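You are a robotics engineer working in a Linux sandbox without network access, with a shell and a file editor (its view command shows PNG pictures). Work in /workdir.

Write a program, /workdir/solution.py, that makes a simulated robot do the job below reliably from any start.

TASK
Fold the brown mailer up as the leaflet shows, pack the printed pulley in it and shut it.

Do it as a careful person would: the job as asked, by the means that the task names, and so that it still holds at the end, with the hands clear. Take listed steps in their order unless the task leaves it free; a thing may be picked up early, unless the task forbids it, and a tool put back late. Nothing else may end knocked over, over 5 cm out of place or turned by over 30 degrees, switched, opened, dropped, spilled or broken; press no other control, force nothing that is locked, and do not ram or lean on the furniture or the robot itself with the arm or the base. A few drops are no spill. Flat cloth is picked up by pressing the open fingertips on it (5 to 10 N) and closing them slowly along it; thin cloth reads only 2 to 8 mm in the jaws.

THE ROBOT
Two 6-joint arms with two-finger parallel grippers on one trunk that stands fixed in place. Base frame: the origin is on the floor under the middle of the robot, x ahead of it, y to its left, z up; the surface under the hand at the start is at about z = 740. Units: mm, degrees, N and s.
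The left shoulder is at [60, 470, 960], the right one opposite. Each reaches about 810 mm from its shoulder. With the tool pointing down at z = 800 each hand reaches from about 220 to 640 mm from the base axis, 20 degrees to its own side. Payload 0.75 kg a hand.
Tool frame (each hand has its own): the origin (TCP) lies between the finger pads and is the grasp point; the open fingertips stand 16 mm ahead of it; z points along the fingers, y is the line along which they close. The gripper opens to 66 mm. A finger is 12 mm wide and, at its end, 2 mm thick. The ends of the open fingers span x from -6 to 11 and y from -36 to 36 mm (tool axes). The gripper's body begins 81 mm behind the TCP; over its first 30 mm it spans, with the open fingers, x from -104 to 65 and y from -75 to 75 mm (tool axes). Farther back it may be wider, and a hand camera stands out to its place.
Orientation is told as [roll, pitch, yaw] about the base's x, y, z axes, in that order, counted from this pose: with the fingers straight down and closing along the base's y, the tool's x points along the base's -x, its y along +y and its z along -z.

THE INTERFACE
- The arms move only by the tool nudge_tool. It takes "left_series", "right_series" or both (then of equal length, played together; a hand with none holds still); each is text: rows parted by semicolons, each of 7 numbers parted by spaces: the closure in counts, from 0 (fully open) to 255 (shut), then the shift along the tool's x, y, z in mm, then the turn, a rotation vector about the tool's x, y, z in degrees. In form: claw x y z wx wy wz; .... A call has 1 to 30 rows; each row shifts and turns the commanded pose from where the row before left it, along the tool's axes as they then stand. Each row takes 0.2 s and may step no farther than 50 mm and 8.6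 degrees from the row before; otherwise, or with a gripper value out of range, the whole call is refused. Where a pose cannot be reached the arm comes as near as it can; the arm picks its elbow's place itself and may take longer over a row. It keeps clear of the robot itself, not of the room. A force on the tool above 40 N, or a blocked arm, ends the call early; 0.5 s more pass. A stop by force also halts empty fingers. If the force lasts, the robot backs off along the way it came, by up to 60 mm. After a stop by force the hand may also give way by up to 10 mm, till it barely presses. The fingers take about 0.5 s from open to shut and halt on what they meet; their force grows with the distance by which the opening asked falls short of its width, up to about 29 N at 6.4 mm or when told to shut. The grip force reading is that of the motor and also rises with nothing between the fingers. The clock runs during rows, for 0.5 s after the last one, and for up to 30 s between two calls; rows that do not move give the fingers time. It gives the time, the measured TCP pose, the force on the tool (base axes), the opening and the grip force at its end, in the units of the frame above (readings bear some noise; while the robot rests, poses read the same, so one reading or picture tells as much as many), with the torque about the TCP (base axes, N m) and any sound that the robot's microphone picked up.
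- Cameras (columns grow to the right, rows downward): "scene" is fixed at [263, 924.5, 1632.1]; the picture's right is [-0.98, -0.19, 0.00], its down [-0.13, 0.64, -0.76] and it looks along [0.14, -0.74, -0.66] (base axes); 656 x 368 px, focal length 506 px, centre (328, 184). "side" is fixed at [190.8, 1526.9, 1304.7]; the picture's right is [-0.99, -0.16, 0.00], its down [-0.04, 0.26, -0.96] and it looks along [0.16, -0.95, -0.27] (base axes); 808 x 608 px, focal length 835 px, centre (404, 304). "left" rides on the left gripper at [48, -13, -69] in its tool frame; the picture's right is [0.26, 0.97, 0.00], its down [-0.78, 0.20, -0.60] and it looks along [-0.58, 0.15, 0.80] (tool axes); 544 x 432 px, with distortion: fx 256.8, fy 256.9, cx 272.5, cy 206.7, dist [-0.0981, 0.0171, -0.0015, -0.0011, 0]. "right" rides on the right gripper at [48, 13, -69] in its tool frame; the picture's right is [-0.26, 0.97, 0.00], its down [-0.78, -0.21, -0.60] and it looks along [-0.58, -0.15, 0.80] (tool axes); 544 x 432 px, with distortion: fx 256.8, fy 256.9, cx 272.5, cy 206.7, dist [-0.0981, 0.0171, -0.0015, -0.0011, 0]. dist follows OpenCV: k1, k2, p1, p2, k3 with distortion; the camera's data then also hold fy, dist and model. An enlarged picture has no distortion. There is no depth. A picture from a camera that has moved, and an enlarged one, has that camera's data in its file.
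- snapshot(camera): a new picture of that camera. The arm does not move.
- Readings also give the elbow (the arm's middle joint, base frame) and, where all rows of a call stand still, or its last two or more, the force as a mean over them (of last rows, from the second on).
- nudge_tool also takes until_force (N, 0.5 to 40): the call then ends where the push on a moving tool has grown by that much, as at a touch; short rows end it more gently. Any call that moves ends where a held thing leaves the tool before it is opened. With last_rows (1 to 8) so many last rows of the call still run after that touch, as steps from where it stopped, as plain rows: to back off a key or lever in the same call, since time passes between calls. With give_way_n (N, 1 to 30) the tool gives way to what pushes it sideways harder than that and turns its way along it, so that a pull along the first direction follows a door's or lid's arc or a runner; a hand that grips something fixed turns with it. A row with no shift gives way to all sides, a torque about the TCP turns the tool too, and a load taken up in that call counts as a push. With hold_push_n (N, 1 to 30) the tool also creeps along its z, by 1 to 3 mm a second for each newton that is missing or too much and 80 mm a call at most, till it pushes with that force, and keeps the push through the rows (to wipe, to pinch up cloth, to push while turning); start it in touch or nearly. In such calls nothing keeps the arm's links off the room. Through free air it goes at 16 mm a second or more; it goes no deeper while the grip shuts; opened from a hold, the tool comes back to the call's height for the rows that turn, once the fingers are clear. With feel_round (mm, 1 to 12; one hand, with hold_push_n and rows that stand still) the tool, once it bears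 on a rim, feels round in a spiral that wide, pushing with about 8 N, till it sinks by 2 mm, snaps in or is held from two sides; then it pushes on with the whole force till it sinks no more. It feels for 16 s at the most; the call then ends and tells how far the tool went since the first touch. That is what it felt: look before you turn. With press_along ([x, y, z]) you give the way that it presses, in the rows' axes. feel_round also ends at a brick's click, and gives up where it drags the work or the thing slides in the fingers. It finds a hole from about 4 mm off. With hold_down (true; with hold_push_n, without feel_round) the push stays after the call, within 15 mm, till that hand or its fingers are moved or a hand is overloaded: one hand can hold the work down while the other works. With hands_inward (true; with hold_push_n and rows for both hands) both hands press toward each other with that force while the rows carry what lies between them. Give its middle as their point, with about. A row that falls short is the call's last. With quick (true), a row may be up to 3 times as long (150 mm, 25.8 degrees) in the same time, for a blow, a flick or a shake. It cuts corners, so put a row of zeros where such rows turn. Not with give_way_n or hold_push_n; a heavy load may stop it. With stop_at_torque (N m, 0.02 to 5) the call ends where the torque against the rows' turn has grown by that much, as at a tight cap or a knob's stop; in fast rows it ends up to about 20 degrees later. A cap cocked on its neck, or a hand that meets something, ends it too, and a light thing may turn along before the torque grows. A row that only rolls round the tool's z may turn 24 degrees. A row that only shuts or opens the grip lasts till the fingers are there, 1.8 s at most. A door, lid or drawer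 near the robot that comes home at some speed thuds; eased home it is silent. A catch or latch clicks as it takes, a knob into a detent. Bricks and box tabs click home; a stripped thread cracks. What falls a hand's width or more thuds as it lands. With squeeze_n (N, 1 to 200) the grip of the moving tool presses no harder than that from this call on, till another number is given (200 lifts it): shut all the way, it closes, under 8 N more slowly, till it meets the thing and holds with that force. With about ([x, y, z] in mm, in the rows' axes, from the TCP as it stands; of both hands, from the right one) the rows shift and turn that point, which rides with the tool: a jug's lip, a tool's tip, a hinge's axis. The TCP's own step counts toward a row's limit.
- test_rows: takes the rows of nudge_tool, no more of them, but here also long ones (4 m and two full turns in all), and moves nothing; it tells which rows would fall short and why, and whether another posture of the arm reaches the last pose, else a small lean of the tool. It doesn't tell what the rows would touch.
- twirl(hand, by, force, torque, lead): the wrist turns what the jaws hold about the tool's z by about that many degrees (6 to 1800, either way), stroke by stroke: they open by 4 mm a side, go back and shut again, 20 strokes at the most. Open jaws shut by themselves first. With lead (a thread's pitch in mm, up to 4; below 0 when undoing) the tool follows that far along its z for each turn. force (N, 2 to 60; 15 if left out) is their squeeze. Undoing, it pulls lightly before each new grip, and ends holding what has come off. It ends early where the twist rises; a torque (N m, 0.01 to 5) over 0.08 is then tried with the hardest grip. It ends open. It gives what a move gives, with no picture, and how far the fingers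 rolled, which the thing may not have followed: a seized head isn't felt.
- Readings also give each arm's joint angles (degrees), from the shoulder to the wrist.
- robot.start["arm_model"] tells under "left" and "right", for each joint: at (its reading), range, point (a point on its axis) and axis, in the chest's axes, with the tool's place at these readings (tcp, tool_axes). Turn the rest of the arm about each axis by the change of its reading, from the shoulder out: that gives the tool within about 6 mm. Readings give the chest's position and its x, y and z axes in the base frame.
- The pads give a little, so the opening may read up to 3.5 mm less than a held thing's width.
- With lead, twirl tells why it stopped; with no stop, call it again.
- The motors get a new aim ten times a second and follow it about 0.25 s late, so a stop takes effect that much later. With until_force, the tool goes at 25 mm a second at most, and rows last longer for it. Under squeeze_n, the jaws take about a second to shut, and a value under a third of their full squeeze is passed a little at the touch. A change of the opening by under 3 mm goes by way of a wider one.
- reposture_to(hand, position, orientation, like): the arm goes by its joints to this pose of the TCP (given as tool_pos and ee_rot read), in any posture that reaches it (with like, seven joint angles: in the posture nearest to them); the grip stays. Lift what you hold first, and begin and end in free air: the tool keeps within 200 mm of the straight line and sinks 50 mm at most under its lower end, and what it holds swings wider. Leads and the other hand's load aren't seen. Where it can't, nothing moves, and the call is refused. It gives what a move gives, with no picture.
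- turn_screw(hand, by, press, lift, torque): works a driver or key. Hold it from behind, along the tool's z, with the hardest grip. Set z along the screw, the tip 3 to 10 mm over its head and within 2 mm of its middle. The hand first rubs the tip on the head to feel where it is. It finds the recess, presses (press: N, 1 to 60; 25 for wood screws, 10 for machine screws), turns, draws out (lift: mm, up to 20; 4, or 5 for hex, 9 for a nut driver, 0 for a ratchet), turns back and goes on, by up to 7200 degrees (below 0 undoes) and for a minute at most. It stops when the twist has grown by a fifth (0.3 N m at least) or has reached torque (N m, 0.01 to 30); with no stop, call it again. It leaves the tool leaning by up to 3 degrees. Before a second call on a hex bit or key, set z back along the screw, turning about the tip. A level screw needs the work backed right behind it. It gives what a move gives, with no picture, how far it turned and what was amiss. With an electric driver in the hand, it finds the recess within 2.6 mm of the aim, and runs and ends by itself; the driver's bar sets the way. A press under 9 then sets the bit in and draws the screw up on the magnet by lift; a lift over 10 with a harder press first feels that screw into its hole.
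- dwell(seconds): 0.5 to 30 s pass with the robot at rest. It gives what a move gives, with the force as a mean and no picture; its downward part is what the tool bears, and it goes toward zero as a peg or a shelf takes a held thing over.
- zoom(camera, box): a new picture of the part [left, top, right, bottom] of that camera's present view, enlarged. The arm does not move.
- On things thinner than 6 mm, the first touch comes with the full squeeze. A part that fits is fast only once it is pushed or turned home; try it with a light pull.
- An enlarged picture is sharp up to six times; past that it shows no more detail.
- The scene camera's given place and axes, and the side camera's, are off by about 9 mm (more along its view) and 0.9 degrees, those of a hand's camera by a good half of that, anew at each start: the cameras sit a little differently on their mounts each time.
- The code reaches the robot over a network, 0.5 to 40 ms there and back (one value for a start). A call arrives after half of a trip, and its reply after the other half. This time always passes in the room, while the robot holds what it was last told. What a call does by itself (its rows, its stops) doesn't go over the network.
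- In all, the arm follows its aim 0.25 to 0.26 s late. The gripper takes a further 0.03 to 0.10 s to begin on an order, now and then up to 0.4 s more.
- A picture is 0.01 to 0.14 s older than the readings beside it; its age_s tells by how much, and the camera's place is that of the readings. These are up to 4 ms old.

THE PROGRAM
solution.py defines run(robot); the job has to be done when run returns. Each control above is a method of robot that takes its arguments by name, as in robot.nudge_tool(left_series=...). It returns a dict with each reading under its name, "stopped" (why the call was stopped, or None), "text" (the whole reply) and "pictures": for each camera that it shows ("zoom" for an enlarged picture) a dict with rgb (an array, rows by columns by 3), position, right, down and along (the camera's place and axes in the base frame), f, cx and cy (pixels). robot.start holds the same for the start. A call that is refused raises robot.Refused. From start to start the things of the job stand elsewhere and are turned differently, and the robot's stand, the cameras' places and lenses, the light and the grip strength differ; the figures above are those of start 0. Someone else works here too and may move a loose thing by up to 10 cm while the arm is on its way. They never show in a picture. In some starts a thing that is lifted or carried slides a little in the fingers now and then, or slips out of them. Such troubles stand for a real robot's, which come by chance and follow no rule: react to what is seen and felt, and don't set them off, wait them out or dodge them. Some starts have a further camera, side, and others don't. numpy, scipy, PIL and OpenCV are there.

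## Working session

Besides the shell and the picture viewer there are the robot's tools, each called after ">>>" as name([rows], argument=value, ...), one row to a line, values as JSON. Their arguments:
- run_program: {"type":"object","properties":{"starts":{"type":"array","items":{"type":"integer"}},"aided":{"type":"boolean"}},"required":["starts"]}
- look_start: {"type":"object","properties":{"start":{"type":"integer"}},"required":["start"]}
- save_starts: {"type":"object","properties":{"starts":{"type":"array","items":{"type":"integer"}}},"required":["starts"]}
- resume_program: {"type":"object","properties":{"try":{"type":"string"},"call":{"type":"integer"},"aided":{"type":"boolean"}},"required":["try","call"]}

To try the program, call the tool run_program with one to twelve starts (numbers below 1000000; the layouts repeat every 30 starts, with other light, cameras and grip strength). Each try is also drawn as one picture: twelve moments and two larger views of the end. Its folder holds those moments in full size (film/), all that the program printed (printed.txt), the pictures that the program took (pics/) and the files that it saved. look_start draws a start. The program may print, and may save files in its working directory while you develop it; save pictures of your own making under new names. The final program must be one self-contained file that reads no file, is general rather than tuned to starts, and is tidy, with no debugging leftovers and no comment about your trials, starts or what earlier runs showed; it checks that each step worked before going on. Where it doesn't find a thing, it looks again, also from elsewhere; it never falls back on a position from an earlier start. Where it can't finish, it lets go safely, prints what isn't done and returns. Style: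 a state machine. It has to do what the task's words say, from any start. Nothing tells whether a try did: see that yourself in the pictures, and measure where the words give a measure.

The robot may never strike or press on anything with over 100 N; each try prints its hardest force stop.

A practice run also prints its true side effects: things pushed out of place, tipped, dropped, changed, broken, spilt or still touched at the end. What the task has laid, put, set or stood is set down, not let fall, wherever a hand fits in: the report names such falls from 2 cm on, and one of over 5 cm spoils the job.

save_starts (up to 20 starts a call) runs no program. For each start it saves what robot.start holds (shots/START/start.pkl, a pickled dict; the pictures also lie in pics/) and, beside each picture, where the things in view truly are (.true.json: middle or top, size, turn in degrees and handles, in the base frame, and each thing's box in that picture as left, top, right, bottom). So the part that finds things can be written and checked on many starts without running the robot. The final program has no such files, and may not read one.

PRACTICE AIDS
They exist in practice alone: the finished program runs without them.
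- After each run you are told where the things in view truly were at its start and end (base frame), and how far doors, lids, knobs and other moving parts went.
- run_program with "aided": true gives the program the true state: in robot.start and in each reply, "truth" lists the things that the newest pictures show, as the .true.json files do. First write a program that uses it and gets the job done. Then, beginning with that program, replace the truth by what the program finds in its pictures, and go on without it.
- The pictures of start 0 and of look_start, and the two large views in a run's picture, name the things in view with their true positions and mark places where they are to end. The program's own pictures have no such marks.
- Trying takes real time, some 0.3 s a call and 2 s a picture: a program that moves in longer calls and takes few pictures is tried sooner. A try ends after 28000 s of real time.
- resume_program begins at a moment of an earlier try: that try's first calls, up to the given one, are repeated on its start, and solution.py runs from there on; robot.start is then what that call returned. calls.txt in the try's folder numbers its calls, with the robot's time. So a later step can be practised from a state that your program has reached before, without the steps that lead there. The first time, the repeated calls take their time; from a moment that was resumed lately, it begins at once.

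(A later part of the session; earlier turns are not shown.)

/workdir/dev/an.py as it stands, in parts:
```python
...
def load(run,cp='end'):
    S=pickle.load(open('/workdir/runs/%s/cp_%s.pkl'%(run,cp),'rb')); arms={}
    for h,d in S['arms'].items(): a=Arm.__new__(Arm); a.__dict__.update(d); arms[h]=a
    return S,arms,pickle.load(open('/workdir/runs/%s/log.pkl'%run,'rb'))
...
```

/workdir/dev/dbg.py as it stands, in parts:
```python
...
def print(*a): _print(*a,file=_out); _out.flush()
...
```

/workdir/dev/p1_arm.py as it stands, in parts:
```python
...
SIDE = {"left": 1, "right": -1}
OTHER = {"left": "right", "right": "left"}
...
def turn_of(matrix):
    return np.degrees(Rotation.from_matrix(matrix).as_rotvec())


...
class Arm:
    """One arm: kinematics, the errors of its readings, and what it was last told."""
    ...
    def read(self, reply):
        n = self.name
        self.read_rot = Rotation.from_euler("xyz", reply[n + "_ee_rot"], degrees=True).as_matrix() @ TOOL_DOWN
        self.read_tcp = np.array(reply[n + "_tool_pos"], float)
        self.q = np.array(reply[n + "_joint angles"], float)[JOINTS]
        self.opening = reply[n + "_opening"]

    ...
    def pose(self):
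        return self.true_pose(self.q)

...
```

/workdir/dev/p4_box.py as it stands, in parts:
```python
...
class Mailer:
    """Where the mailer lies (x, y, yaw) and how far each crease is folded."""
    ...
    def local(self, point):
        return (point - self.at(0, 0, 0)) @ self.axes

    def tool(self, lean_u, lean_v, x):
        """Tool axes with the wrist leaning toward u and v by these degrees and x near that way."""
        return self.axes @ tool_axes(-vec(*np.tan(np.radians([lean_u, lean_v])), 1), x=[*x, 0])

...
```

```bash
cd /workdir/dev; cat > op6.py <<'EOF'
import sys,glob,re,pickle
exec(''.join(open('/workdir/dev/'+f).read() for f in 'p1_arm.py p4_box.py'.split()))
np.set_printoptions(suppress=True,linewidth=200,formatter={'float_kind':lambda x:'%.1f'%x})
d=glob.glob('/workdir/runs/%s*'%sys.argv[1])[0]; h,wall=sys.argv[2:4]; log={n:(k,r) for n,k,_,r in pickle.load(open(d+'/log.pkl','rb'))}
for rg in sys.argv[4:]:
    n0,n1=map(int,rg.split('-'))
    cps=[c for c in [int(re.findall(r'cp_(\d+)',f)[0]) for f in glob.glob(d+'/cp_[0-9]*.pkl')] if c<n0]
    S=pickle.load(open(d+'/cp_%s.pkl'%(max(cps) if cps else 'end'),'rb')); b=Mailer(S['place'])
    for n in range(n0,n1+1):
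        k,r=log[n]; P=[]
        for hh in (h,OTHER[h]): a=Arm.__new__(Arm); a.__dict__.update(S['arms'][hh]); a.read(r); P.append(a)
        a=P[0]; tip,rot=a.pose; y=rot[:,1]*np.sign(rot[:,1]@b.axes[:,1]*SIDE[h]); T={t['name']:t for t in r.get('truth',[])}; m=T.get('brown mailer',{})
        print(n,k[:2],b.local(tip+y*a.opening/2),'rot',b.axes.T@turn_of(rot@b.tool(0,SIDE[h]*20,(-1,0)).T),'F',(b.axes.T@r[h+'_wrist_force']).round().astype(int),'ear',T.get('brown mailer %s %s ear'%(h,wall),{}).get('now'),m.get('centre',[0,0])[:2],m.get('yaw'),'H',b.local(P[1].pose[0]).round().astype(int))
EOF
python3 op6.py 082 right front 65-70 75-79 83-85 217-222
```

```text
65 nu [-76.2 -140.6 5.3] rot [-0.1 -0.0 0.2] F [-1 -2  1] ear 0.0 [350.0, -174.0] -92.0 H [-31  10   4]
66 nu [-75.4 -139.8 2.0] rot [0.4 -0.3 0.3] F [-7 -9 24] ear 0.0 [350.0, -174.0] -92.0 H [-30  10   4]
67 nu [-79.3 -134.2 2.0] rot [-0.0 0.4 1.0] F [-3 -9  3] ear 0.0 [350.0, -174.0] -92.0 H [-32  10   3]
68 nu [-83.4 -132.3 8.2] rot [0.1 0.5 0.4] F [ 4 -8 -3] ear 7.0 [349.0, -174.0] -94.0 H [-32   9   4]
69 nu [-88.1 -122.5 15.6] rot [0.7 0.7 1.9] F [-1  0 -2] ear 0.0 [349.0, -174.0] -94.0 H [-31  10   4]
70 dw [-87.7 -122.2 15.8] rot [0.7 0.7 2.1] F [ 0  0 -3] ear 0.0 [348.0, -174.0] -94.0 H [-33   9   3]
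75 nu [-75.9 -141.3 1.8] rot [0.2 -0.1 0.1] F [-6 -8 23] ear 0.0 [348.0, -174.0] -94.0 H [-33  10   3]
76 nu [-78.3 -132.3 2.1] rot [0.1 0.3 0.8] F [ -3 -10   8] ear 0.0 [348.0, -174.0] -94.0 H [-32   9   4]
77 nu [-81.8 -130.3 7.3] rot [0.3 0.3 0.6] F [ 4 -8 -3] ear 5.9 [347.0, -174.0] -96.0 H [-33  10   3]
78 nu [-88.6 -121.9 14.4] rot [0.6 0.9 1.8] F [ 0 -1 -3] ear 0.2 [347.0, -174.0] -96.0 H [-33  10   3]
79 dw [-86.9 -120.9 15.4] rot [0.7 0.6 1.9] F [ 0  0 -3] ear 0.2 [347.0, -174.0] -96.0 H [-33  10   3]
83 nu [-77.2 -141.9 1.6] rot [0.2 -0.1 -0.1] F [-7 -7 22] ear 0.2 [347.0, -174.0] -96.0 H [-34  10   4]
84 nu [-76.6 -138.9 2.1] rot [0.0 0.1 -0.4] F [ -3 -21  23] ear 0.2 [347.0, -175.0] -96.0 H [-34   9   4]
85 nu [-81.9 -129.6 10.2] rot [0.8 0.3 1.4] F [ 5  1 -4] ear 1.1 [346.0, -175.0] -96.0 H [-34   9   4]
217 nu [-76.5 -140.8 2.1] rot [0.1 -0.3 -0.0] F [ 0 -3 16] ear 0.8 [352.0, -173.0] -95.0 H [-30  10   4]
218 nu [-80.2 -133.1 1.7] rot [-0.4 0.4 0.4] F [ -2 -16  10] ear 0.7 [352.0, -173.0] -95.0 H [-31   9   4]
219 nu [-86.2 -129.2 7.9] rot [0.3 0.7 0.7] F [ 4 -7 -4] ear 7.4 [351.0, -173.0] -98.0 H [-31   9   4]
220 nu [-88.4 -127.7 14.2] rot [-0.0 0.8 0.8] F [ 0 -6 -3] ear 14.7 [350.0, -173.0] -98.0 H [-32   9   4]
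221 dw [-88.0 -127.6 14.4] rot [-0.0 0.8 1.0] F [-1 -9 -2] ear 15.2 [350.0, -173.0] -98.0 H [-32   9   4]
222 nu [-87.7 -126.0 19.6] rot [0.3 0.8 0.9] F [-2 -7 -2] ear 21.3 [350.0, -173.0] -98.0 H [-32   9   3]
```

```bash
cd /workdir/dev; ls; python3 fin.py /workdir/solution.py; wc -l /workdir/solution.py; grep -n "def " p5_job.py
```

```text
D.pkl
a1.py
a2.py
a3.py
a4.py
a5.py
a6.py
adv.py
an.py
c5.py
cache_045_start1.pkl
cache_048_start11.pkl
cache_048_start16.pkl
cache_048_start2.pkl
cache_049_start15.pkl
cache_049_start3.pkl
cache_049_start4.pkl
cache_049_start6.pkl
cache_049_start9.pkl
dbg.py
dry.py
e.py
e1.py
e10.py
e11.py
e12.py
e2.py
e3.py
e4.py
e5.py
e6.py
e7.py
e8.py
e9.py
e_full.py
e_rest.py
ed.py
fin.py
final.py
lg.py
lib0.py
lk.py
lt.py
mk.py
mk.sh
multi.py
off.py
old
op.py
op2.py
op3.py
op4.py
op5.py
op6.py
p1_arm.py
p2_cal.py
p3_flat.py
p3_see.py
p4_box.py
p5_job.py
p6_run.py
replay.py
rm.py
st.py
t.py
t2.py
t3.py
t4.py
t5.py
v.sh
v1.py
v2.py
vis0.py
wp.py
x.sh
unused top set()
unused attrs set()
unused methods set()
1667 lines
1667 /workdir/solution.py
9:def finger_at(point, rot, toward, opening, push=NO_PUSH):
18:    def __init__(self, body):
22:    def go(self, hand, way, step=25.0, rest=0, **options):
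25:    def travel(self, goals, height=HIGH):
37:    def press(self, hand, way, step=8.0):
47:    def follow(self, hand, poses, limit=10):
56:    def hold(self, hand, u, v, lean, x, opening=0, height=75):
62:    def hold_side(self, hand):
65:    def let_go(self):
76:    def move_mailer(self, place):
86:    def slide_by_sides(self, place):
87:        def beside(box, s, v, force=0):
95:    def slide_by_front(self, place):
104:    def slide_flat(self, place):
111:        def on(box, hand, spot, height=0, pull=None):
130:    def lift_edge(self, hand, panel, u, v, goal, force, height=75):
136:        def on_edge(angle, force, shift, lead=0):
168:    def grip(self, hand, what):
175:    def raise_by_ear(self, hand, wall, angle, skew, rest, bend=55):
180:        def on_ear(angle, v, opening):
202:    def raise_front(self, hand):
205:    def fold_front(self, hand):
210:        def behind(angle, gap=0):
224:    def fold_back(self, hand, raiser):
228:        def on_wing(angle, v=95, opening=0):
235:        def under(angle, v, below, opening=40):
264:    def fold_ears(self, hand):
270:    def fold_ear(self, hand, wall):
275:        def behind(angle, gap=6):
286:    def right_walls(self, hand):
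291:        def front(angle, v=76):
294:        def back(angle, v=104):
307:    def on_front(self, hand, z=32, tilt=0, opening=0, force=0):
313:    def take_front(self, hand):
320:    def leave_front(self, hand):
324:    def fold_side(self, hand):
330:        def under(rise):
337:        def behind(rise, gap=3):
341:        def pushing(over, bend, r, lean, backing):
371:    def pinch_side(self, hand):
397:    def press_home(self, hand):
408:    def fold_wing(self, hand):
412:        def on_side(z, opening, force=0):
415:        def on_wing(angle, u=180, opening=0):
437:    def before_pulley(self, hand, pulley, distance):
441:        def ease(rot):
450:    def pack(self, hand, pulley):
473:    def hold_rim(self, hand):
481:    def leave_rim(self, hand):
485:    def fold_flap(self, hand):
489:        def on_flap(angle, v=60, opening=0, play=0):
509:    def tuck_in(self, hand):
514:        def leaning(slope):
519:        def astride(lid, flap, gap=0):
526:        def on_lid(lid, u, gap=0):
```

```bash
cd /workdir/dev; sed -n 1,330p p5_job.py
```

```text
# ---------------------------------------------------------------- the job

NO_PUSH = np.zeros(3)
HIGH = 232                                      # the fingertips pass over the upright lid
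EAR_IN = 68                                     # from this angle on the side wall closes over an ear


def finger_at(point, rot, toward, opening, push=NO_PUSH):
    """Pose that puts on point the tip of the finger which lies toward that direction."""
    y = rot[:, 1] * np.sign(rot[:, 1] @ toward)
    return Pose(point - y * opening / 2, rot, opening, push)


class Hands:
    """The steps of the job. Each starts with both hands above the mailer, which lies as self.box tells."""

    def __init__(self, body):
        self.body, self.arms, self.box = body, body.arms, None
        self.latched, self.slippery, self.way_left = set(), False, np.inf

    def go(self, hand, way, step=25.0, rest=0, **options):
        self.body.move({hand: way}, step, rest, **options)

    def travel(self, goals, height=HIGH):
        """Brings hands to their poses: up to at least this height over the table, across and down."""
        ways = {}
        for hand, goal in goals.items():
            arm = self.arms[hand]
            level = max(arm.aim[0][2], goal.tip[2], TABLE_Z + height)
            start = Pose(vec(*arm.aim[0][:2], level), arm.aim[1])
            above = Pose(vec(*goal.tip[:2], level), goal.rot, goal.opening)
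            ways[hand] = [Pose(push=NO_PUSH), start] + arm.way_round(start, above) + [goal]
            arm.trim = np.zeros(6)
        self.body.move(ways, 30)

    def press(self, hand, way, step=8.0):
        """Moves one hand against the card while the other, if it holds the card down, pushes back."""
        way, holder = way if isinstance(way, list) else [way], self.arms[OTHER[hand]]
        ways, down = {hand: way}, holder.push[2]
        if down < -5:
            ways[holder.name] = [Pose(push=None if p.push is None else vec(*-0.7 * p.push[:2], down)) for p in way]
        self.body.move(ways, step)
        if down < -5 and holder.pose[0][2] < holder.aim[0][2] - 12:
            raise Trouble("the hand that held the mailer slid off")

    def follow(self, hand, poses, limit=10):
        """Goes from pose to pose against the card, making up for how far the soft arm gives."""
        arm = self.arms[hand]
        for pose in poses:
            felt = arm.felt
            pose.push = felt * min(1, limit / (np.linalg.norm(felt) + 1e-9))
            self.press(hand, pose)
            rep('f%s' % (self.box.axes.T @ arm.felt), hand)

    def hold(self, hand, u, v, lean, x, opening=0, height=75):
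        """Presses the card to the table."""
        box, s = self.box, SIDE[hand]
        self.travel({hand: Pose(box.at(u, s * v, 16), box.tool(0, s * lean, (x[0], s * x[1])), opening)}, height)
        self.go(hand, [Pose(box.at(u, s * v, 5)), Pose(push=-15 * UP)], 4)

    def hold_side(self, hand):
        self.hold(hand, 0, 155, 45, (0, 1), 60)

    def let_go(self):
        """Sets the pulley down if it is held, frees the card and backs both hands off."""
        for hand, arm in self.arms.items():
            if arm.claw == claw_for(0) and arm.opening > 15:
                self.body.lower(hand, TABLE_Z + 12)
            self.go(hand, Pose(opening=min(arm.opening + 20, 66), push=NO_PUSH), rest=3, squeeze_n=200)
            if arm.aim[0][2] < TABLE_Z + HIGH - 10:
                self.go(hand, Pose(arm.aim[0] - 55 * arm.aim[1][:, 2]), 12)
        clear = TABLE_Z + HIGH + 30
        self.body.move({h: Pose(vec(*arm.aim[0][:2], clear), opening=66) for h, arm in self.arms.items()}, 15)

    def move_mailer(self, place):
        """Slides the mailer over the table, by the walls that stand by now."""
        if min(self.box.angles[h + " outer"] for h in HANDS) > 85:
            self.slide_by_sides(place)
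        elif self.box.angles["front"] > 70:
            self.slide_by_front(place)
        else:
            self.slide_flat(place)
        self.box = Mailer(place, self.box.angles)

    def slide_by_sides(self, place):
        def beside(box, s, v, force=0):
            return Pose(box.at(0, s * v, 25), box.tool(0, s * 45, (-1, 0)), 0, -s * force * box.axes[:, 1])

        between = [self.box] + self.box.toward(place)
        self.travel({h: beside(self.box, s, 112) for h, s in SIDE.items()})
        self.body.move({h: [beside(self.box, s, 91)] + [beside(b, s, 91, 3) for b in between]
                        + [beside(between[-1], s, v) for v in (91, 125)] for h, s in SIDE.items()}, 6)

    def slide_by_front(self, place):
        hand, way = "left" if self.box.place[1] + place[1] > -60 else "right", []
        self.take_front(hand)
        for box in self.box.toward(place):
            self.box = box
            way.append(self.on_front(hand))
        self.go(hand, way, 10)
        self.leave_front(hand)

    def slide_flat(self, place):
        """Slides the flat blank by two fingertips: on its face or, if they slip there, in its notches."""
        box, u = self.box, np.clip(350 - self.box.place[0], 0, 150)
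        self.slippery ^= box.way_to(place) > 0.4 * self.way_left
        self.way_left = box.way_to(place)
        spots = {h: (u, s * 68, 5, 5, (0, s)) for h, s in SIDE.items()}

        def on(box, hand, spot, height=0, pull=None):
            *point, force, x = spot
            rot = Mailer(box.place / 3).tool(0, SIDE[hand] * 25, x)
            push = NO_PUSH if pull is None else vec(*np.clip(pull[:2], -4, 4), -force)
            return Pose(box.at(*point) + height * UP, rot, 0, push)

        for hand, s in SIDE.items():
            notch = (112, s * 99, 0, 2, (-1, 0))
            pose = on(box, hand, notch)
            if self.slippery and self.arms[hand].stretch(pose.tip, pose.rot) < REACH + 55:
                spots[hand] = notch
        self.travel({h: on(box, h, spots[h], 12) for h in HANDS}, 40)
        self.body.move({h: [on(box, h, spots[h], 0, pull) for pull in (None, NO_PUSH)] for h in HANDS}, 4)
        creep = (place - box.place) * (0 if self.slippery else vec(0.12, 0.12, 0.4))
        between = box.toward(place + creep)
        for b in between:
            self.body.move({h: on(b, h, spots[h], 0, self.arms[h].felt) for h in HANDS}, 8); rep('drag')
        self.body.move({h: [on(between[-1], h, spots[h], z) for z in (0, 18)] for h in HANDS}, 3)

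    def lift_edge(self, hand, panel, u, v, goal, force, height=75):
        """Presses a fingertip on the cut edge of a flat panel and lifts it by friction."""
        box, s, arm = self.box, SIDE[hand], self.arms[hand]
        rot, out = box.tool(0, s * 20, (-1, 0)), box.axes[:, 1] * s
        length = v - abs(PANELS[panel][1][1])

        def on_edge(angle, force, shift, lead=0):
            b = box.folded({panel: angle})
            push = force * b.frame(panel)[0] @ vec(0, -s, 0.15)
            return finger_at(b.at(u, s * v, MID + lead, panel) + shift, rot, out, 66, push)

        for _ in range(5):
            self.travel({hand: on_edge(0, 0, 12 * out + 10 * UP)}, height)
            self.go(hand, on_edge(0, 0, 5 * out + 4 * UP), 4)
            self.body.settle(hand, 1.0)
            self.go(hand, [on_edge(0, 0, 5 * out - UP), Pose(push=-4 * UP)], 3)
            low = (arm.pose[0] - on_edge(0, 0, 0).tip) * UP
            rep('table %s' % low[2], hand)
            way = [on_edge(0, 0, 5 * out + low), on_edge(0, 3, low), on_edge(0, force, low - out)]
            self.press(hand, [Pose(p.tip, push=p.push - 3 * UP) for p in way], 3)
            shift = arm.pose[0] - on_edge(0, 0, 0).tip
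            rep('edge %s' % (box.axes.T @ shift), hand)
            angle, foot = 0, arm.pose[0][2]
            for _ in range(14):
                lag = box.folded({panel: angle}).frame(panel)[0].T @ (arm.aim[0] - arm.pose[0])
                if angle > goal or np.linalg.norm(lag[:2]) > 10:
                    break
                self.press(hand, on_edge(angle + 6, force, shift, np.clip(lag[2], 0, 12)), 2)
                angle = np.degrees(np.arcsin(np.clip((arm.pose[0][2] - foot) / length, 0, 1)))
                if 12 < angle < 20:
                    self.body.robot.dwell(seconds=3)
            rep('%.0f' % angle, hand)
            self.press(hand, [Pose(push=NO_PUSH), on_edge(angle, 0, 14 * out + 8 * UP)], 8)
            rep('released', hand)
            if angle > goal - 5 or shift @ out < -7:
                return
        raise Trouble("the %s did not come up" % panel)

    def grip(self, hand, what):
        """Shuts the fingers and checks that card is between them."""
        self.go(hand, Pose(opening=0), rest=3)
        rep('grip %g' % self.arms[hand].opening, hand)
        if not 1 < self.arms[hand].opening < 6:
            raise Trouble("the %s is not in the grip" % what)

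    def raise_by_ear(self, hand, wall, angle, skew, rest, bend=55):
        """Takes a flat wall by its ear and bends it to this angle, so that it rests a little raised."""
        box, s, e = self.box, SIDE[hand], PANELS[wall][2][0]
        ear, start = hand + " " + wall + " ear", box.angles[wall]

        def on_ear(angle, v, opening):
            b = box.folded({ear: bend, wall: angle})
            across = tool_axes([-e * sind(skew), -s * cosd(skew), 0], x=[-1, 0, 0])
            return Pose(b.at(e * 76, s * v, MID, ear), b.frame(ear)[0] @ across, opening)

        self.hold(OTHER[hand], e * 30, 10, 40, (-1, 0))
        if box.at(e * 76, s * 136, 0, ear)[2] < TABLE_Z + 13:
            self.lift_edge(hand, ear, e * 76, 136, 40, 7)
        rot, out = on_ear(0, 110, 40).rot, box.axes[:, 1] * s
        beside, *under = (finger_at(box.at(e * 76, s * v, z), rot, out, 44) for v, z in ((146, 22), (146, 8), (130, 7)))
        self.travel({hand: beside}, 22)
        self.go(hand, under + [on_ear(start, 110, 44)], 8)
        self.grip(hand, ear)
        self.go(hand, [on_ear(a, 110, 0) for a in np.linspace(start, angle, 12)[1:]])
        rep('raised', hand)
        self.go(hand, [on_ear(a, 110, 0) for a in np.linspace(angle, rest + 2, 6)[1:]])
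        self.go(hand, Pose(opening=40), rest=3)
        flat = box.folded({wall: rest, ear: 0})
        self.go(hand, [on_ear(rest + 2, 155, 40), Pose(flat.at(e * 72, s * 115, 60, ear), rot, 0)], rest=2)
        self.go(hand, [Pose(flat.at(e * 72, s * 122, z, ear)) for z in (25, 12, 0, 0, 12, 50)], 12)
        self.box = box.folded({wall: rest - 3, ear: 10}); rep('flat', hand)

    def raise_front(self, hand):
        self.raise_by_ear(hand, "front", 56, 15, 22)

    def fold_front(self, hand):
        """Pushes the raised front wall far past upright and holds it there, as it springs back."""
        box, s = self.box, SIDE[hand]
        self.hold(OTHER[hand], 28, 20, 42, (-1, 0))

        def behind(angle, gap=0):
            b, steep = box.folded({"front": angle}), box.folded({"front": max(angle, 85)})
            overlap = np.interp(angle, [20, 60], [11, 15])
            point = b.at(-107, s * 45, -1, "front") + steep.frame("front")[0] @ vec(overlap, 0, -gap)
            opening = np.interp(angle, [60, 120], [66, 36])
            return finger_at(point, box.tool(-3, s * 10, (0, -s)), -box.axes[:, 0], opening)

        start = box.angles["front"]
        self.travel({hand: behind(start, 8)})
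        self.follow(hand, [behind(a) for a in (start, 35, 50, 65, 80, 100, 120, 135, 145, 146) if a >= start])
        self.body.robot.dwell(seconds=30)
        self.press(hand, [behind(a) for a in (140, 120, 100, 85)] + [Pose(behind(85).tip + 35 * UP)], 12)
        self.box = box.folded({"front": 85}); rep('front')

    def fold_back(self, hand, raiser):
        """Swings the back wall and lid up by a wing, far past upright, and holds them there."""
        box, s, wing = self.box, SIDE[hand], hand + " wing"

        def on_wing(angle, v=95, opening=0):
            b = box.folded({"back": angle, "lid": np.interp(angle, [12, 35, 100, 160], [0, 6, 4, -9]),
                            wing: np.interp(angle, [12, 40, 105, 146], [32, 8, 5, -14])})
            skew = np.interp(angle, [15, 38], [4, 22])
            across = tool_axes([-sind(skew), -s * cosd(skew), 0], x=[1, 0, 0])
            return Pose(b.at(186, s * v, MID, wing), b.frame(wing)[0] @ across, opening)

        def under(angle, v, below, opening=40):
            b = box.folded({"back": angle, "lid": np.interp(angle, [12, 35], [0, 6])})
            swing = turn([0, 0, s * np.interp(angle, [20, 45], [35, 0])])
            return finger_at(b.at(186, s * v, -below, wing), swing @ on_wing(angle).rot, -UP, opening)

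        start = box.angles["back"]
        if start < 25:
            self.raise_by_ear(raiser, "back", 46, 27, 16)
            self.travel({h: Pose(box.at(-55, k * 165, 150), box.tool(0, k * 15, (-0.4, k * 0.9)))
                         for h, k in SIDE.items()}, 0)
        self.travel({hand: under(12, 140, 18) if start < 45 else on_wing(start, 140, 50)})
        self.hold(OTHER[hand], -24, 50, 15, (1, 0))
        if start < 45:
            self.go(hand, [under(12, 103, 18), under(20, 100, 12), under(30, 97, 6), under(38, 95, 2), under(45, 95, 2)]
                    + [under(45, 95, -2, opening) for opening in (30, 20, 10, 4)], 10)
        else:
            self.go(hand, on_wing(start, opening=50), 10)
        self.grip(hand, wing)
        self.go(hand, [on_wing(a) for a in np.linspace(max(start, 47), 85, 9)]); rep(85, hand)
        self.go(hand, [on_wing(a) for a in range(80, 39, -5)])
        self.hold_side(OTHER[hand]); rep('held', hand)
        self.go(hand, [on_wing(a) for a in range(45, 141, 5)]); rep(140, hand)
        self.follow(hand, [on_wing(a) for a in (150, 160, 160)], 8)
        self.body.robot.dwell(seconds=30)
        self.press(hand, [Pose(push=NO_PUSH)] + [on_wing(a) for a in range(155, 84, -5)], 25)
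        self.go(hand, Pose(opening=60), rest=3)
        self.go(hand, on_wing(85, 150, 60))
        self.box = box.folded({"back": 82}); rep('back')

    def fold_ears(self, hand):
        self.hold_side(OTHER[hand])
        for wall in ("back", "front"):
            if self.box.angles["%s %s ear" % (hand, wall)] <= EAR_IN:
                self.fold_ear(hand, wall)

    def fold_ear(self, hand, wall):
        """Pushes an ear of this upright wall inward, far enough for it to stay."""
        box, s, e = self.box, SIDE[hand], PANELS[wall][2][0]
        ear = hand + " " + wall + " ear"

        def behind(angle, gap=6):
            return Pose(box.folded({ear: angle}).at(e * 70, s * 124, -gap, ear), box.tool(0, s * 53, (-1, 0)), 0)

        self.travel({hand: Pose(box.at(e * 80, s * 155, 22), behind(0).rot, 0)}, 70)
        self.go(hand, behind(0, 25))
        self.follow(hand, [behind(a) for a in (15, 40, 65, 90, 110, 130, 145, 145)], 5)
        self.body.robot.dwell(seconds=3)
        self.press(hand, [Pose(push=NO_PUSH)] + [behind(a, 10) for a in (125, 100, 75, 50)])
        self.go(hand, Pose(box.at(e * 25, s * 160, 40)))
        self.box = box.folded({ear: 80}); rep(ear)

    def right_walls(self, hand):
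        """Pushes the front and back walls upright again."""
        box, s = self.box, SIDE[hand]
        rot = box.tool(0, s * 53, (-1, 0))

        def front(angle, v=76):
            return Pose(box.folded({"front": angle}).at(-92, s * v, -8, "front"), rot, 0)

        def back(angle, v=104):
            return Pose(box.folded({"back": angle}).at(160, s * v, -8, "lid"), rot, 0)

        self.hold_side(OTHER[hand])
        self.travel({hand: front(62, 160)}, 40)
        self.go(hand, front(62), 15)
        self.follow(hand, [front(a) for a in (82, 92)], 3)
        self.press(hand, [Pose(push=NO_PUSH), front(70), front(70, 165)], 15)
        self.go(hand, [back(95, 165), back(62, 165), back(62)])
        self.go(hand, back(97), 8); rep('pushed', hand)
        self.go(hand, [back(72), back(72, 165)], 10); rep('righted', hand)
        self.box = box.folded({"front": 85, "back": 88})

    def on_front(self, hand, z=32, tilt=0, opening=0, force=0):
        """The grip on the front wall; with a tilt it lifts the front and the far side off the table."""
        box, s = self.box, SIDE[hand]
        rot = box.tool(tilt / 2, s * (23 + tilt / 2), (0, -s))
        return Pose(box.at(tilt / 2 - 54, s * 47, z + 108 * sind(tilt)), rot, opening, -force * UP)

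    def take_front(self, hand):
        """Holds the mailer by its front wall."""
        self.travel({hand: self.on_front(hand, 66, opening=34)}, 85)
        self.go(hand, self.on_front(hand, opening=34), 12)
        self.body.settle(hand, 1.0)
        self.grip(hand, "front wall")

    def leave_front(self, hand):
        self.go(hand, [self.on_front(hand), self.on_front(hand, opening=30)], rest=3)
        self.go(hand, [self.on_front(hand, 85, opening=30), Pose(self.box.at(-40, SIDE[hand] * 190, 85))])

    def fold_side(self, hand):
        """Gets under a side wall while the other hand tilts the mailer, and rolls it over the ears."""
        box, s, other = self.box, SIDE[hand], OTHER[hand]
        outer, top, inner = (hand + " " + n for n in ("outer", "top", "inner"))
        out = box.axes[:, 1] * s

        def under(rise):
```

```bash
cd /workdir/dev; sed -n 330,560p p5_job.py
```

```text
        def under(rise):
            twist, lean, slope, overlap, gap = (np.interp(rise, [20, 88], ends)
                                                for ends in ((90, 0), (45, 26), (56, 88), (20, 28), (5, 2)))
            edge = box.folded({outer: rise}).at(-12, s * 200, 0, outer)
            tip = edge + box.folded({outer: slope}).frame(outer)[0] @ vec(0, -s * overlap, -gap)
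            return Pose(tip, box.tool(np.interp(lean, [26, 45], [0, 6]), s * lean, (cosd(twist), s * sind(twist))), 0)

        def behind(rise, gap=3):
            point = box.folded({outer: rise}).at(-15, s * 126, 0, outer)
            return finger_at(point + gap * out, box.tool(0, s * 26, (1, 0)), out, 66)

        def pushing(over, bend, r, lean, backing):
            point = box.folded({outer: 90, top: over, inner: bend}).at(-15, s * (148 + r), -1, inner)
            rot = box.tool(np.interp(lean, [0, 25], [-3, 0]), s * lean, (1, 0))
            return finger_at(point, rot, -out, np.clip((box.at(0, s * backing, 0) - point) @ out / cosd(lean), 0, 66))

        self.take_front(other)
        if box.angles[top] + box.angles[inner] < 50 or box.angles[outer] < 25:
            self.travel({hand: Pose(box.at(-12, s * 222, 10), under(0).rot, 0)})
            self.go(other, self.on_front(other, tilt=13), 8); rep('tilted')
            self.go(hand, [Pose(box.at(-12, s * v, 7)) for v in (210, 190)], 10)
            raising = [under(a) for a in (18, 30, 45, 60, 75, 90)]
            rolling = [(15, 10, 25, 26, 0), (35, 10, 26, 26, 120), (60, 10, 27, 26, 116), (88, 12, 29, 24, 106)]
        else:
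            self.travel({hand: behind(box.angles[outer], 25)})
            raising = [behind(a) for a in np.linspace(box.angles[outer], 92, 4)]
            rolling = [(88, 12, 29, 20, 92)]
        rolling += [(96, 28, 32, 14, 94), (96, 45, 42, 4, 93)]
        self.go(other, [self.on_front(other), self.on_front(other, force=11)], 8); rep('down')
        self.follow(hand, raising, 6)
        self.follow(hand, [pushing(*p) for p in rolling], 8)
        self.body.clicks = 0
        pinched = self.pinch_side(hand)
        self.leave_front(other)
        if not pinched:
            raise Trouble("the %s side wall did not roll in" % hand)
        self.box = box.folded({outer: 90, top: 90, inner: 90})
        self.press_home(hand)
        if self.body.clicks >= 2:
            self.latched.add(hand)

    def pinch_side(self, hand):
        """Pinches the rolled wall together and draws its tabs down into their slots."""
        box, s, arm = self.box, SIDE[hand], self.arms[hand]
        for lean in range(3, 19):
            u, upright = 0.8 * lean - 17, box.tool(-lean, 0, (1, 0))
            if arm.stretch(box.at(u, s * 85, 6), upright) < REACH:
                break
        self.press(hand, Pose(box.at(u, s * 73, 7), upright, 40, -2 * UP)); rep('low', hand)
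        for _ in range(7):
            self.go(hand, Pose(box.at(u, s * 84, 5), upright, 14, NO_PUSH), 3, rest=2, squeeze_n=24); fine('half', hand)
            if arm.opening > 20:
                break
            self.go(hand, Pose(box.at(u, s * 85, 16)), 3)
            self.go(hand, Pose(opening=0), rest=4); fine('pinched', hand)
            if arm.opening < 5:
                break
            self.go(hand, Pose(), rest=3, squeeze_n=8)
            self.go(hand, [Pose(box.at(u, s * 85, 6), push=-14 * UP), Pose(), Pose(), Pose(push=NO_PUSH)], 1.5); fine('dragged', hand)
            if self.body.clicks >= 2:
                break
        pinched = 5 <= arm.opening <= 20
        self.go(hand, Pose(opening=36 if pinched else 66), rest=3, squeeze_n=200); fine('open', hand)
        self.go(hand, [Pose(box.at(-15, s * 85, 80)), Pose(), Pose(box.at(-20, s * 110, 85))], 15)
        fine('side', hand)
        return pinched

    def press_home(self, hand):
        """Presses the top of a rolled wall level."""
        box, s = self.box, SIDE[hand]
        self.travel({hand: Pose(box.at(-45, s * 110, 85), box.tool(-12, 0, (0, -s)), 0)}, 0)
        for v in (84, 82):
            self.go(hand, Pose(box.at(-12, s * v, 63)), 15)
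            self.body.settle(hand, 1.0)
            self.go(hand, [Pose(box.at(-12, s * v, 57)), Pose(push=-16 * UP)], 3, rest=2); fine('home', hand)
            self.go(hand, [Pose(push=NO_PUSH), Pose(box.at(-12, s * v, 70))], 12)
        self.go(hand, Pose(box.at(-45, s * 110, 85)), 12); fine('rim', hand)

    def fold_wing(self, hand):
        """Bends a wing of the upright lid inward while the other hand holds the far side wall."""
        box, s, wing, other = self.box, SIDE[hand], hand + " wing", OTHER[hand]

        def on_side(z, opening, force=0):
            return Pose(box.at(-27, -s * 85, z), box.tool(-15, 0, (1, 0)), opening, -force * UP)

        def on_wing(angle, u=180, opening=0):
            b = box.folded({wing: angle, "lid": box.angles["lid"] + np.interp(angle, [100, 150], [0, 4])})
            across = tool_axes([-cosd(18), -s * sind(18), 0], x=[0, s, 0])
            return Pose(b.at(u, s * 110, MID, wing), b.frame(wing)[0] @ across, opening)

        start = box.angles[wing]
        self.travel({other: on_side(70, 40)}, 85)
        self.go(other, on_side(36, 40), 12)
        self.body.settle(other, 1.0)
        self.go(other, [on_side(36, 0), on_side(36, 0, 11)], rest=2)
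        self.travel({hand: on_wing(start, 212, 40)}, 165)
        self.go(hand, on_wing(start, opening=40), 12)
        self.body.settle(hand, 1.0)
        self.grip(hand, wing)
        self.go(hand, [on_wing(a) for a in np.linspace(start, 165, 25)]); rep('peak', hand)
        self.body.robot.dwell(seconds=10)
        self.go(hand, [on_wing(a) for a in range(155, 94, -10)])
        self.go(hand, Pose(opening=24), rest=3)
        self.go(hand, [on_wing(95, 215, 24), Pose(box.at(-20, s * 150, 165))])
        self.go(other, [on_side(36, 0), on_side(36, 30), on_side(75, 30)], 15)
        self.box = box.folded({wing: 92}); rep(wing)

    def before_pulley(self, hand, pulley, distance):
        """The pose, this far short of its grasp, from which the hand takes the pulley most easily."""
        arm, laid = self.arms[hand], self.box.tool(-33, 0, (-1, 0))

        def ease(rot):
            q, miss = arm.solve(pulley, rot, np.r_[arm.aim_q[:3], 0, 60, 0])
            u, v, _ = self.box.local(pulley - 110 * rot[:, 2])
            from_lid = np.hypot(u - 54, max(abs(v) - 80, 0))
            return min(q[4], 35) - abs(q[3]) / 20 - miss - max(arm.stretch(pulley, rot), 560) + min(from_lid, 105)

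        rot = max((turn([0, 0, yaw]) @ laid for yaw in range(-90, 91, 15)), key=ease)
        return Pose(pulley + rot @ vec(distance / 5, 0, 9 - distance) + 22 * UP, rot, 66)

    def pack(self, hand, pulley):
        """Takes the pulley, carries it low over the table and sets it down on the mailer's floor."""
        box, s, arm = self.box, SIDE[hand], self.arms[hand]
        laid = box.tool(-33, 0, (-1, 0))
        grasp = laid @ vec(0, 0, 9) + 22 * UP
        on_pulley = pulley + arm.aim[1] @ vec(0, 0, 9) + 22 * UP
        self.go(hand, Pose(on_pulley - 20 * arm.aim[1][:, 2]), 12)
        self.go(hand, Pose(on_pulley), 8)
        self.body.settle(hand)
        self.go(hand, Pose(opening=0), rest=3); rep('pulley %g' % arm.opening, hand)
        if arm.opening < 15:
            raise Trouble("the pulley is not in the grip")
        u, v, _ = box.local(pulley)
        self.travel({hand: Pose(box.at(u, s * max(s * v, 215), 19) + on_pulley - pulley, arm.aim[1])}, 0)
        self.travel({hand: Pose(box.at(-28, s * 190, 19) + grasp, laid)}, 0)
        over_wall = ((-28, 150, 19), (-28, 140, 66), (-28, 0, 66), (-8, 0, 58), (5, 0, 25))
        self.go(hand, [Pose(box.at(u, s * v, z) + grasp) for u, v, z in over_wall]); rep('over %g' % arm.opening, hand)
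        self.go(hand, [Pose(box.at(5, 0, 4) + grasp), Pose(push=-2 * UP)], 5)
        if arm.opening < 15:
            raise Trouble("the pulley slipped out of the grip")
        self.go(hand, Pose(opening=64, push=NO_PUSH), rest=3)
        self.go(hand, [Pose(box.at(-5, 0, 50)), Pose(box.at(-32, 0, 90))], 15); rep('packed', hand)

    def hold_rim(self, hand):
        """Presses the mailer to the table by the top of a side wall."""
        box, s = self.box, SIDE[hand]
        self.travel({hand: Pose(box.at(5, s * 120, 80), box.tool(0, s * 48, (-1, 0)), 0)})
        self.go(hand, Pose(box.at(5, s * 84.5, 66)))
        self.body.settle(hand)
        self.go(hand, [Pose(box.at(5, s * 84.5, 56)), Pose(push=-15 * UP)], 3); rep('rim', hand)

    def leave_rim(self, hand):
        box, s = self.box, SIDE[hand]
        self.go(hand, [Pose(push=NO_PUSH), Pose(box.at(5, s * 88, 70)), Pose(box.at(5, s * 130, 90))], 12)

    def fold_flap(self, hand):
        """Bends the tuck flap of the upright lid forward."""
        box, s = self.box, SIDE[hand]

        def on_flap(angle, v=60, opening=0, play=0):
            b = box.folded({"flap": angle, "lid": box.angles["lid"] + min(angle / 6, 6)})
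            rot = b.folded({"flap": angle + play}).frame("flap")[0]
            across = tool_axes([-sind(6), -s * cosd(6), 0], x=[1, 0, 0])
            return Pose(b.at(236, s * v, MID, "flap"), rot @ across, opening)

        start = box.angles["flap"]
        self.hold_rim(OTHER[hand])
        self.travel({hand: on_flap(start, 130, 40)})
        self.go(hand, on_flap(start, opening=40), 12)
        self.body.settle(hand, 1.0)
        self.grip(hand, "flap")
        self.go(hand, [on_flap(a, play=4) for a in np.linspace(start, 91, 16)]); rep('peak', hand)
        self.body.robot.dwell(seconds=5)
        self.go(hand, [on_flap(a) for a in (80, 65, 52)])
        self.go(hand, Pose(opening=24), rest=3)
        self.go(hand, on_flap(52, 125, 24))
        self.leave_rim(OTHER[hand])
        self.box = box.folded({"flap": 51}); rep('flap')

    def tuck_in(self, hand):
        """Swings the lid down with its flap bent in behind the front wall, and presses it shut."""
        box, s, arm = self.box.folded({"back": 88}), SIDE[hand], self.arms[hand]
        ahead = box.axes[:, 0]

        def leaning(slope):
            """The open hand stands askew, which brings its fingertips closer together across the creases."""
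            aside = np.interp(slope, [-10, 20], [12, 24])
            return box.tool(slope - 0.7 * aside, s * aside, (-0.6, s * 0.8))

        def astride(lid, flap, gap=0):
            """A corner of one finger on the flap, and the other finger behind the lid."""
            rot = leaning(np.clip(50 - lid, -14, np.interp(flap, [90, 122], [10, 33])))
            gap += np.interp(flap, [55, 105], [5, 0])
            point = box.folded({"lid": lid, "flap": flap}).at(238, -s * 43, -gap, "flap")
            return finger_at(point + 6 * rot[:, 0], rot, -ahead, 66)

        def on_lid(lid, u, gap=0):
            point = box.folded({"lid": lid}).at(u, 0, -gap, "lid")
            return finger_at(point, leaning(np.interp(lid, [75, 87], [-14, -6])), ahead, 66)

        lid, flap = self.box.angles["lid"] + self.box.angles["back"] - 88, self.box.angles["flap"]
        tucking = ((0, 0), (8, 78), (10, 93), (11, 105), (12, 115), (13, 122), (17, 122), (23, 122),
                   (29, 122), (35, 122), (41, 122), (47, 122), (53, 121), (59, 119), (65, 116), (71, 111))
        way = [on_lid(lid, 186, 15)]
        if lid < 66 or flap < 80:
            way = [astride(lid, flap, 10)] + [astride(max(a, min(lid + 5, 56)), max(b, flap + 5)) for a, b in tucking]
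            way += [on_lid(75, 174)]
        way += [on_lid(a, 186) for a in (78, 82, 87, 91)]
        self.hold_rim(OTHER[hand])
        self.travel({hand: way[0]})
        self.body.settle(hand, 1.0)
        for pose in way[1:]:
            self.follow(hand, [pose])
            jammed = np.linalg.norm((arm.aim[0] - arm.pose[0]) * vec(0.6, 0.6, 1)) > 13
            if jammed:
                break
        else:
            self.press(hand, [Pose(push=-6 * UP), Pose(push=-8 * UP - 3 * ahead)]); rep('drag')
            self.body.robot.dwell(seconds=10); rep('dragged')
            if arm.pose[0][2] < on_lid(87, 186).tip[2]:
                self.latched.add("lid")
        self.press(hand, [Pose(arm.pose[0] + rise * UP, push=NO_PUSH) for rise in (0, 15, 120)], 10); rep('shut')
        self.leave_rim(OTHER[hand])
        self.box = box.folded({"lid": 25, "flap": 70} if jammed else {"lid": 90, "flap": 90})
```

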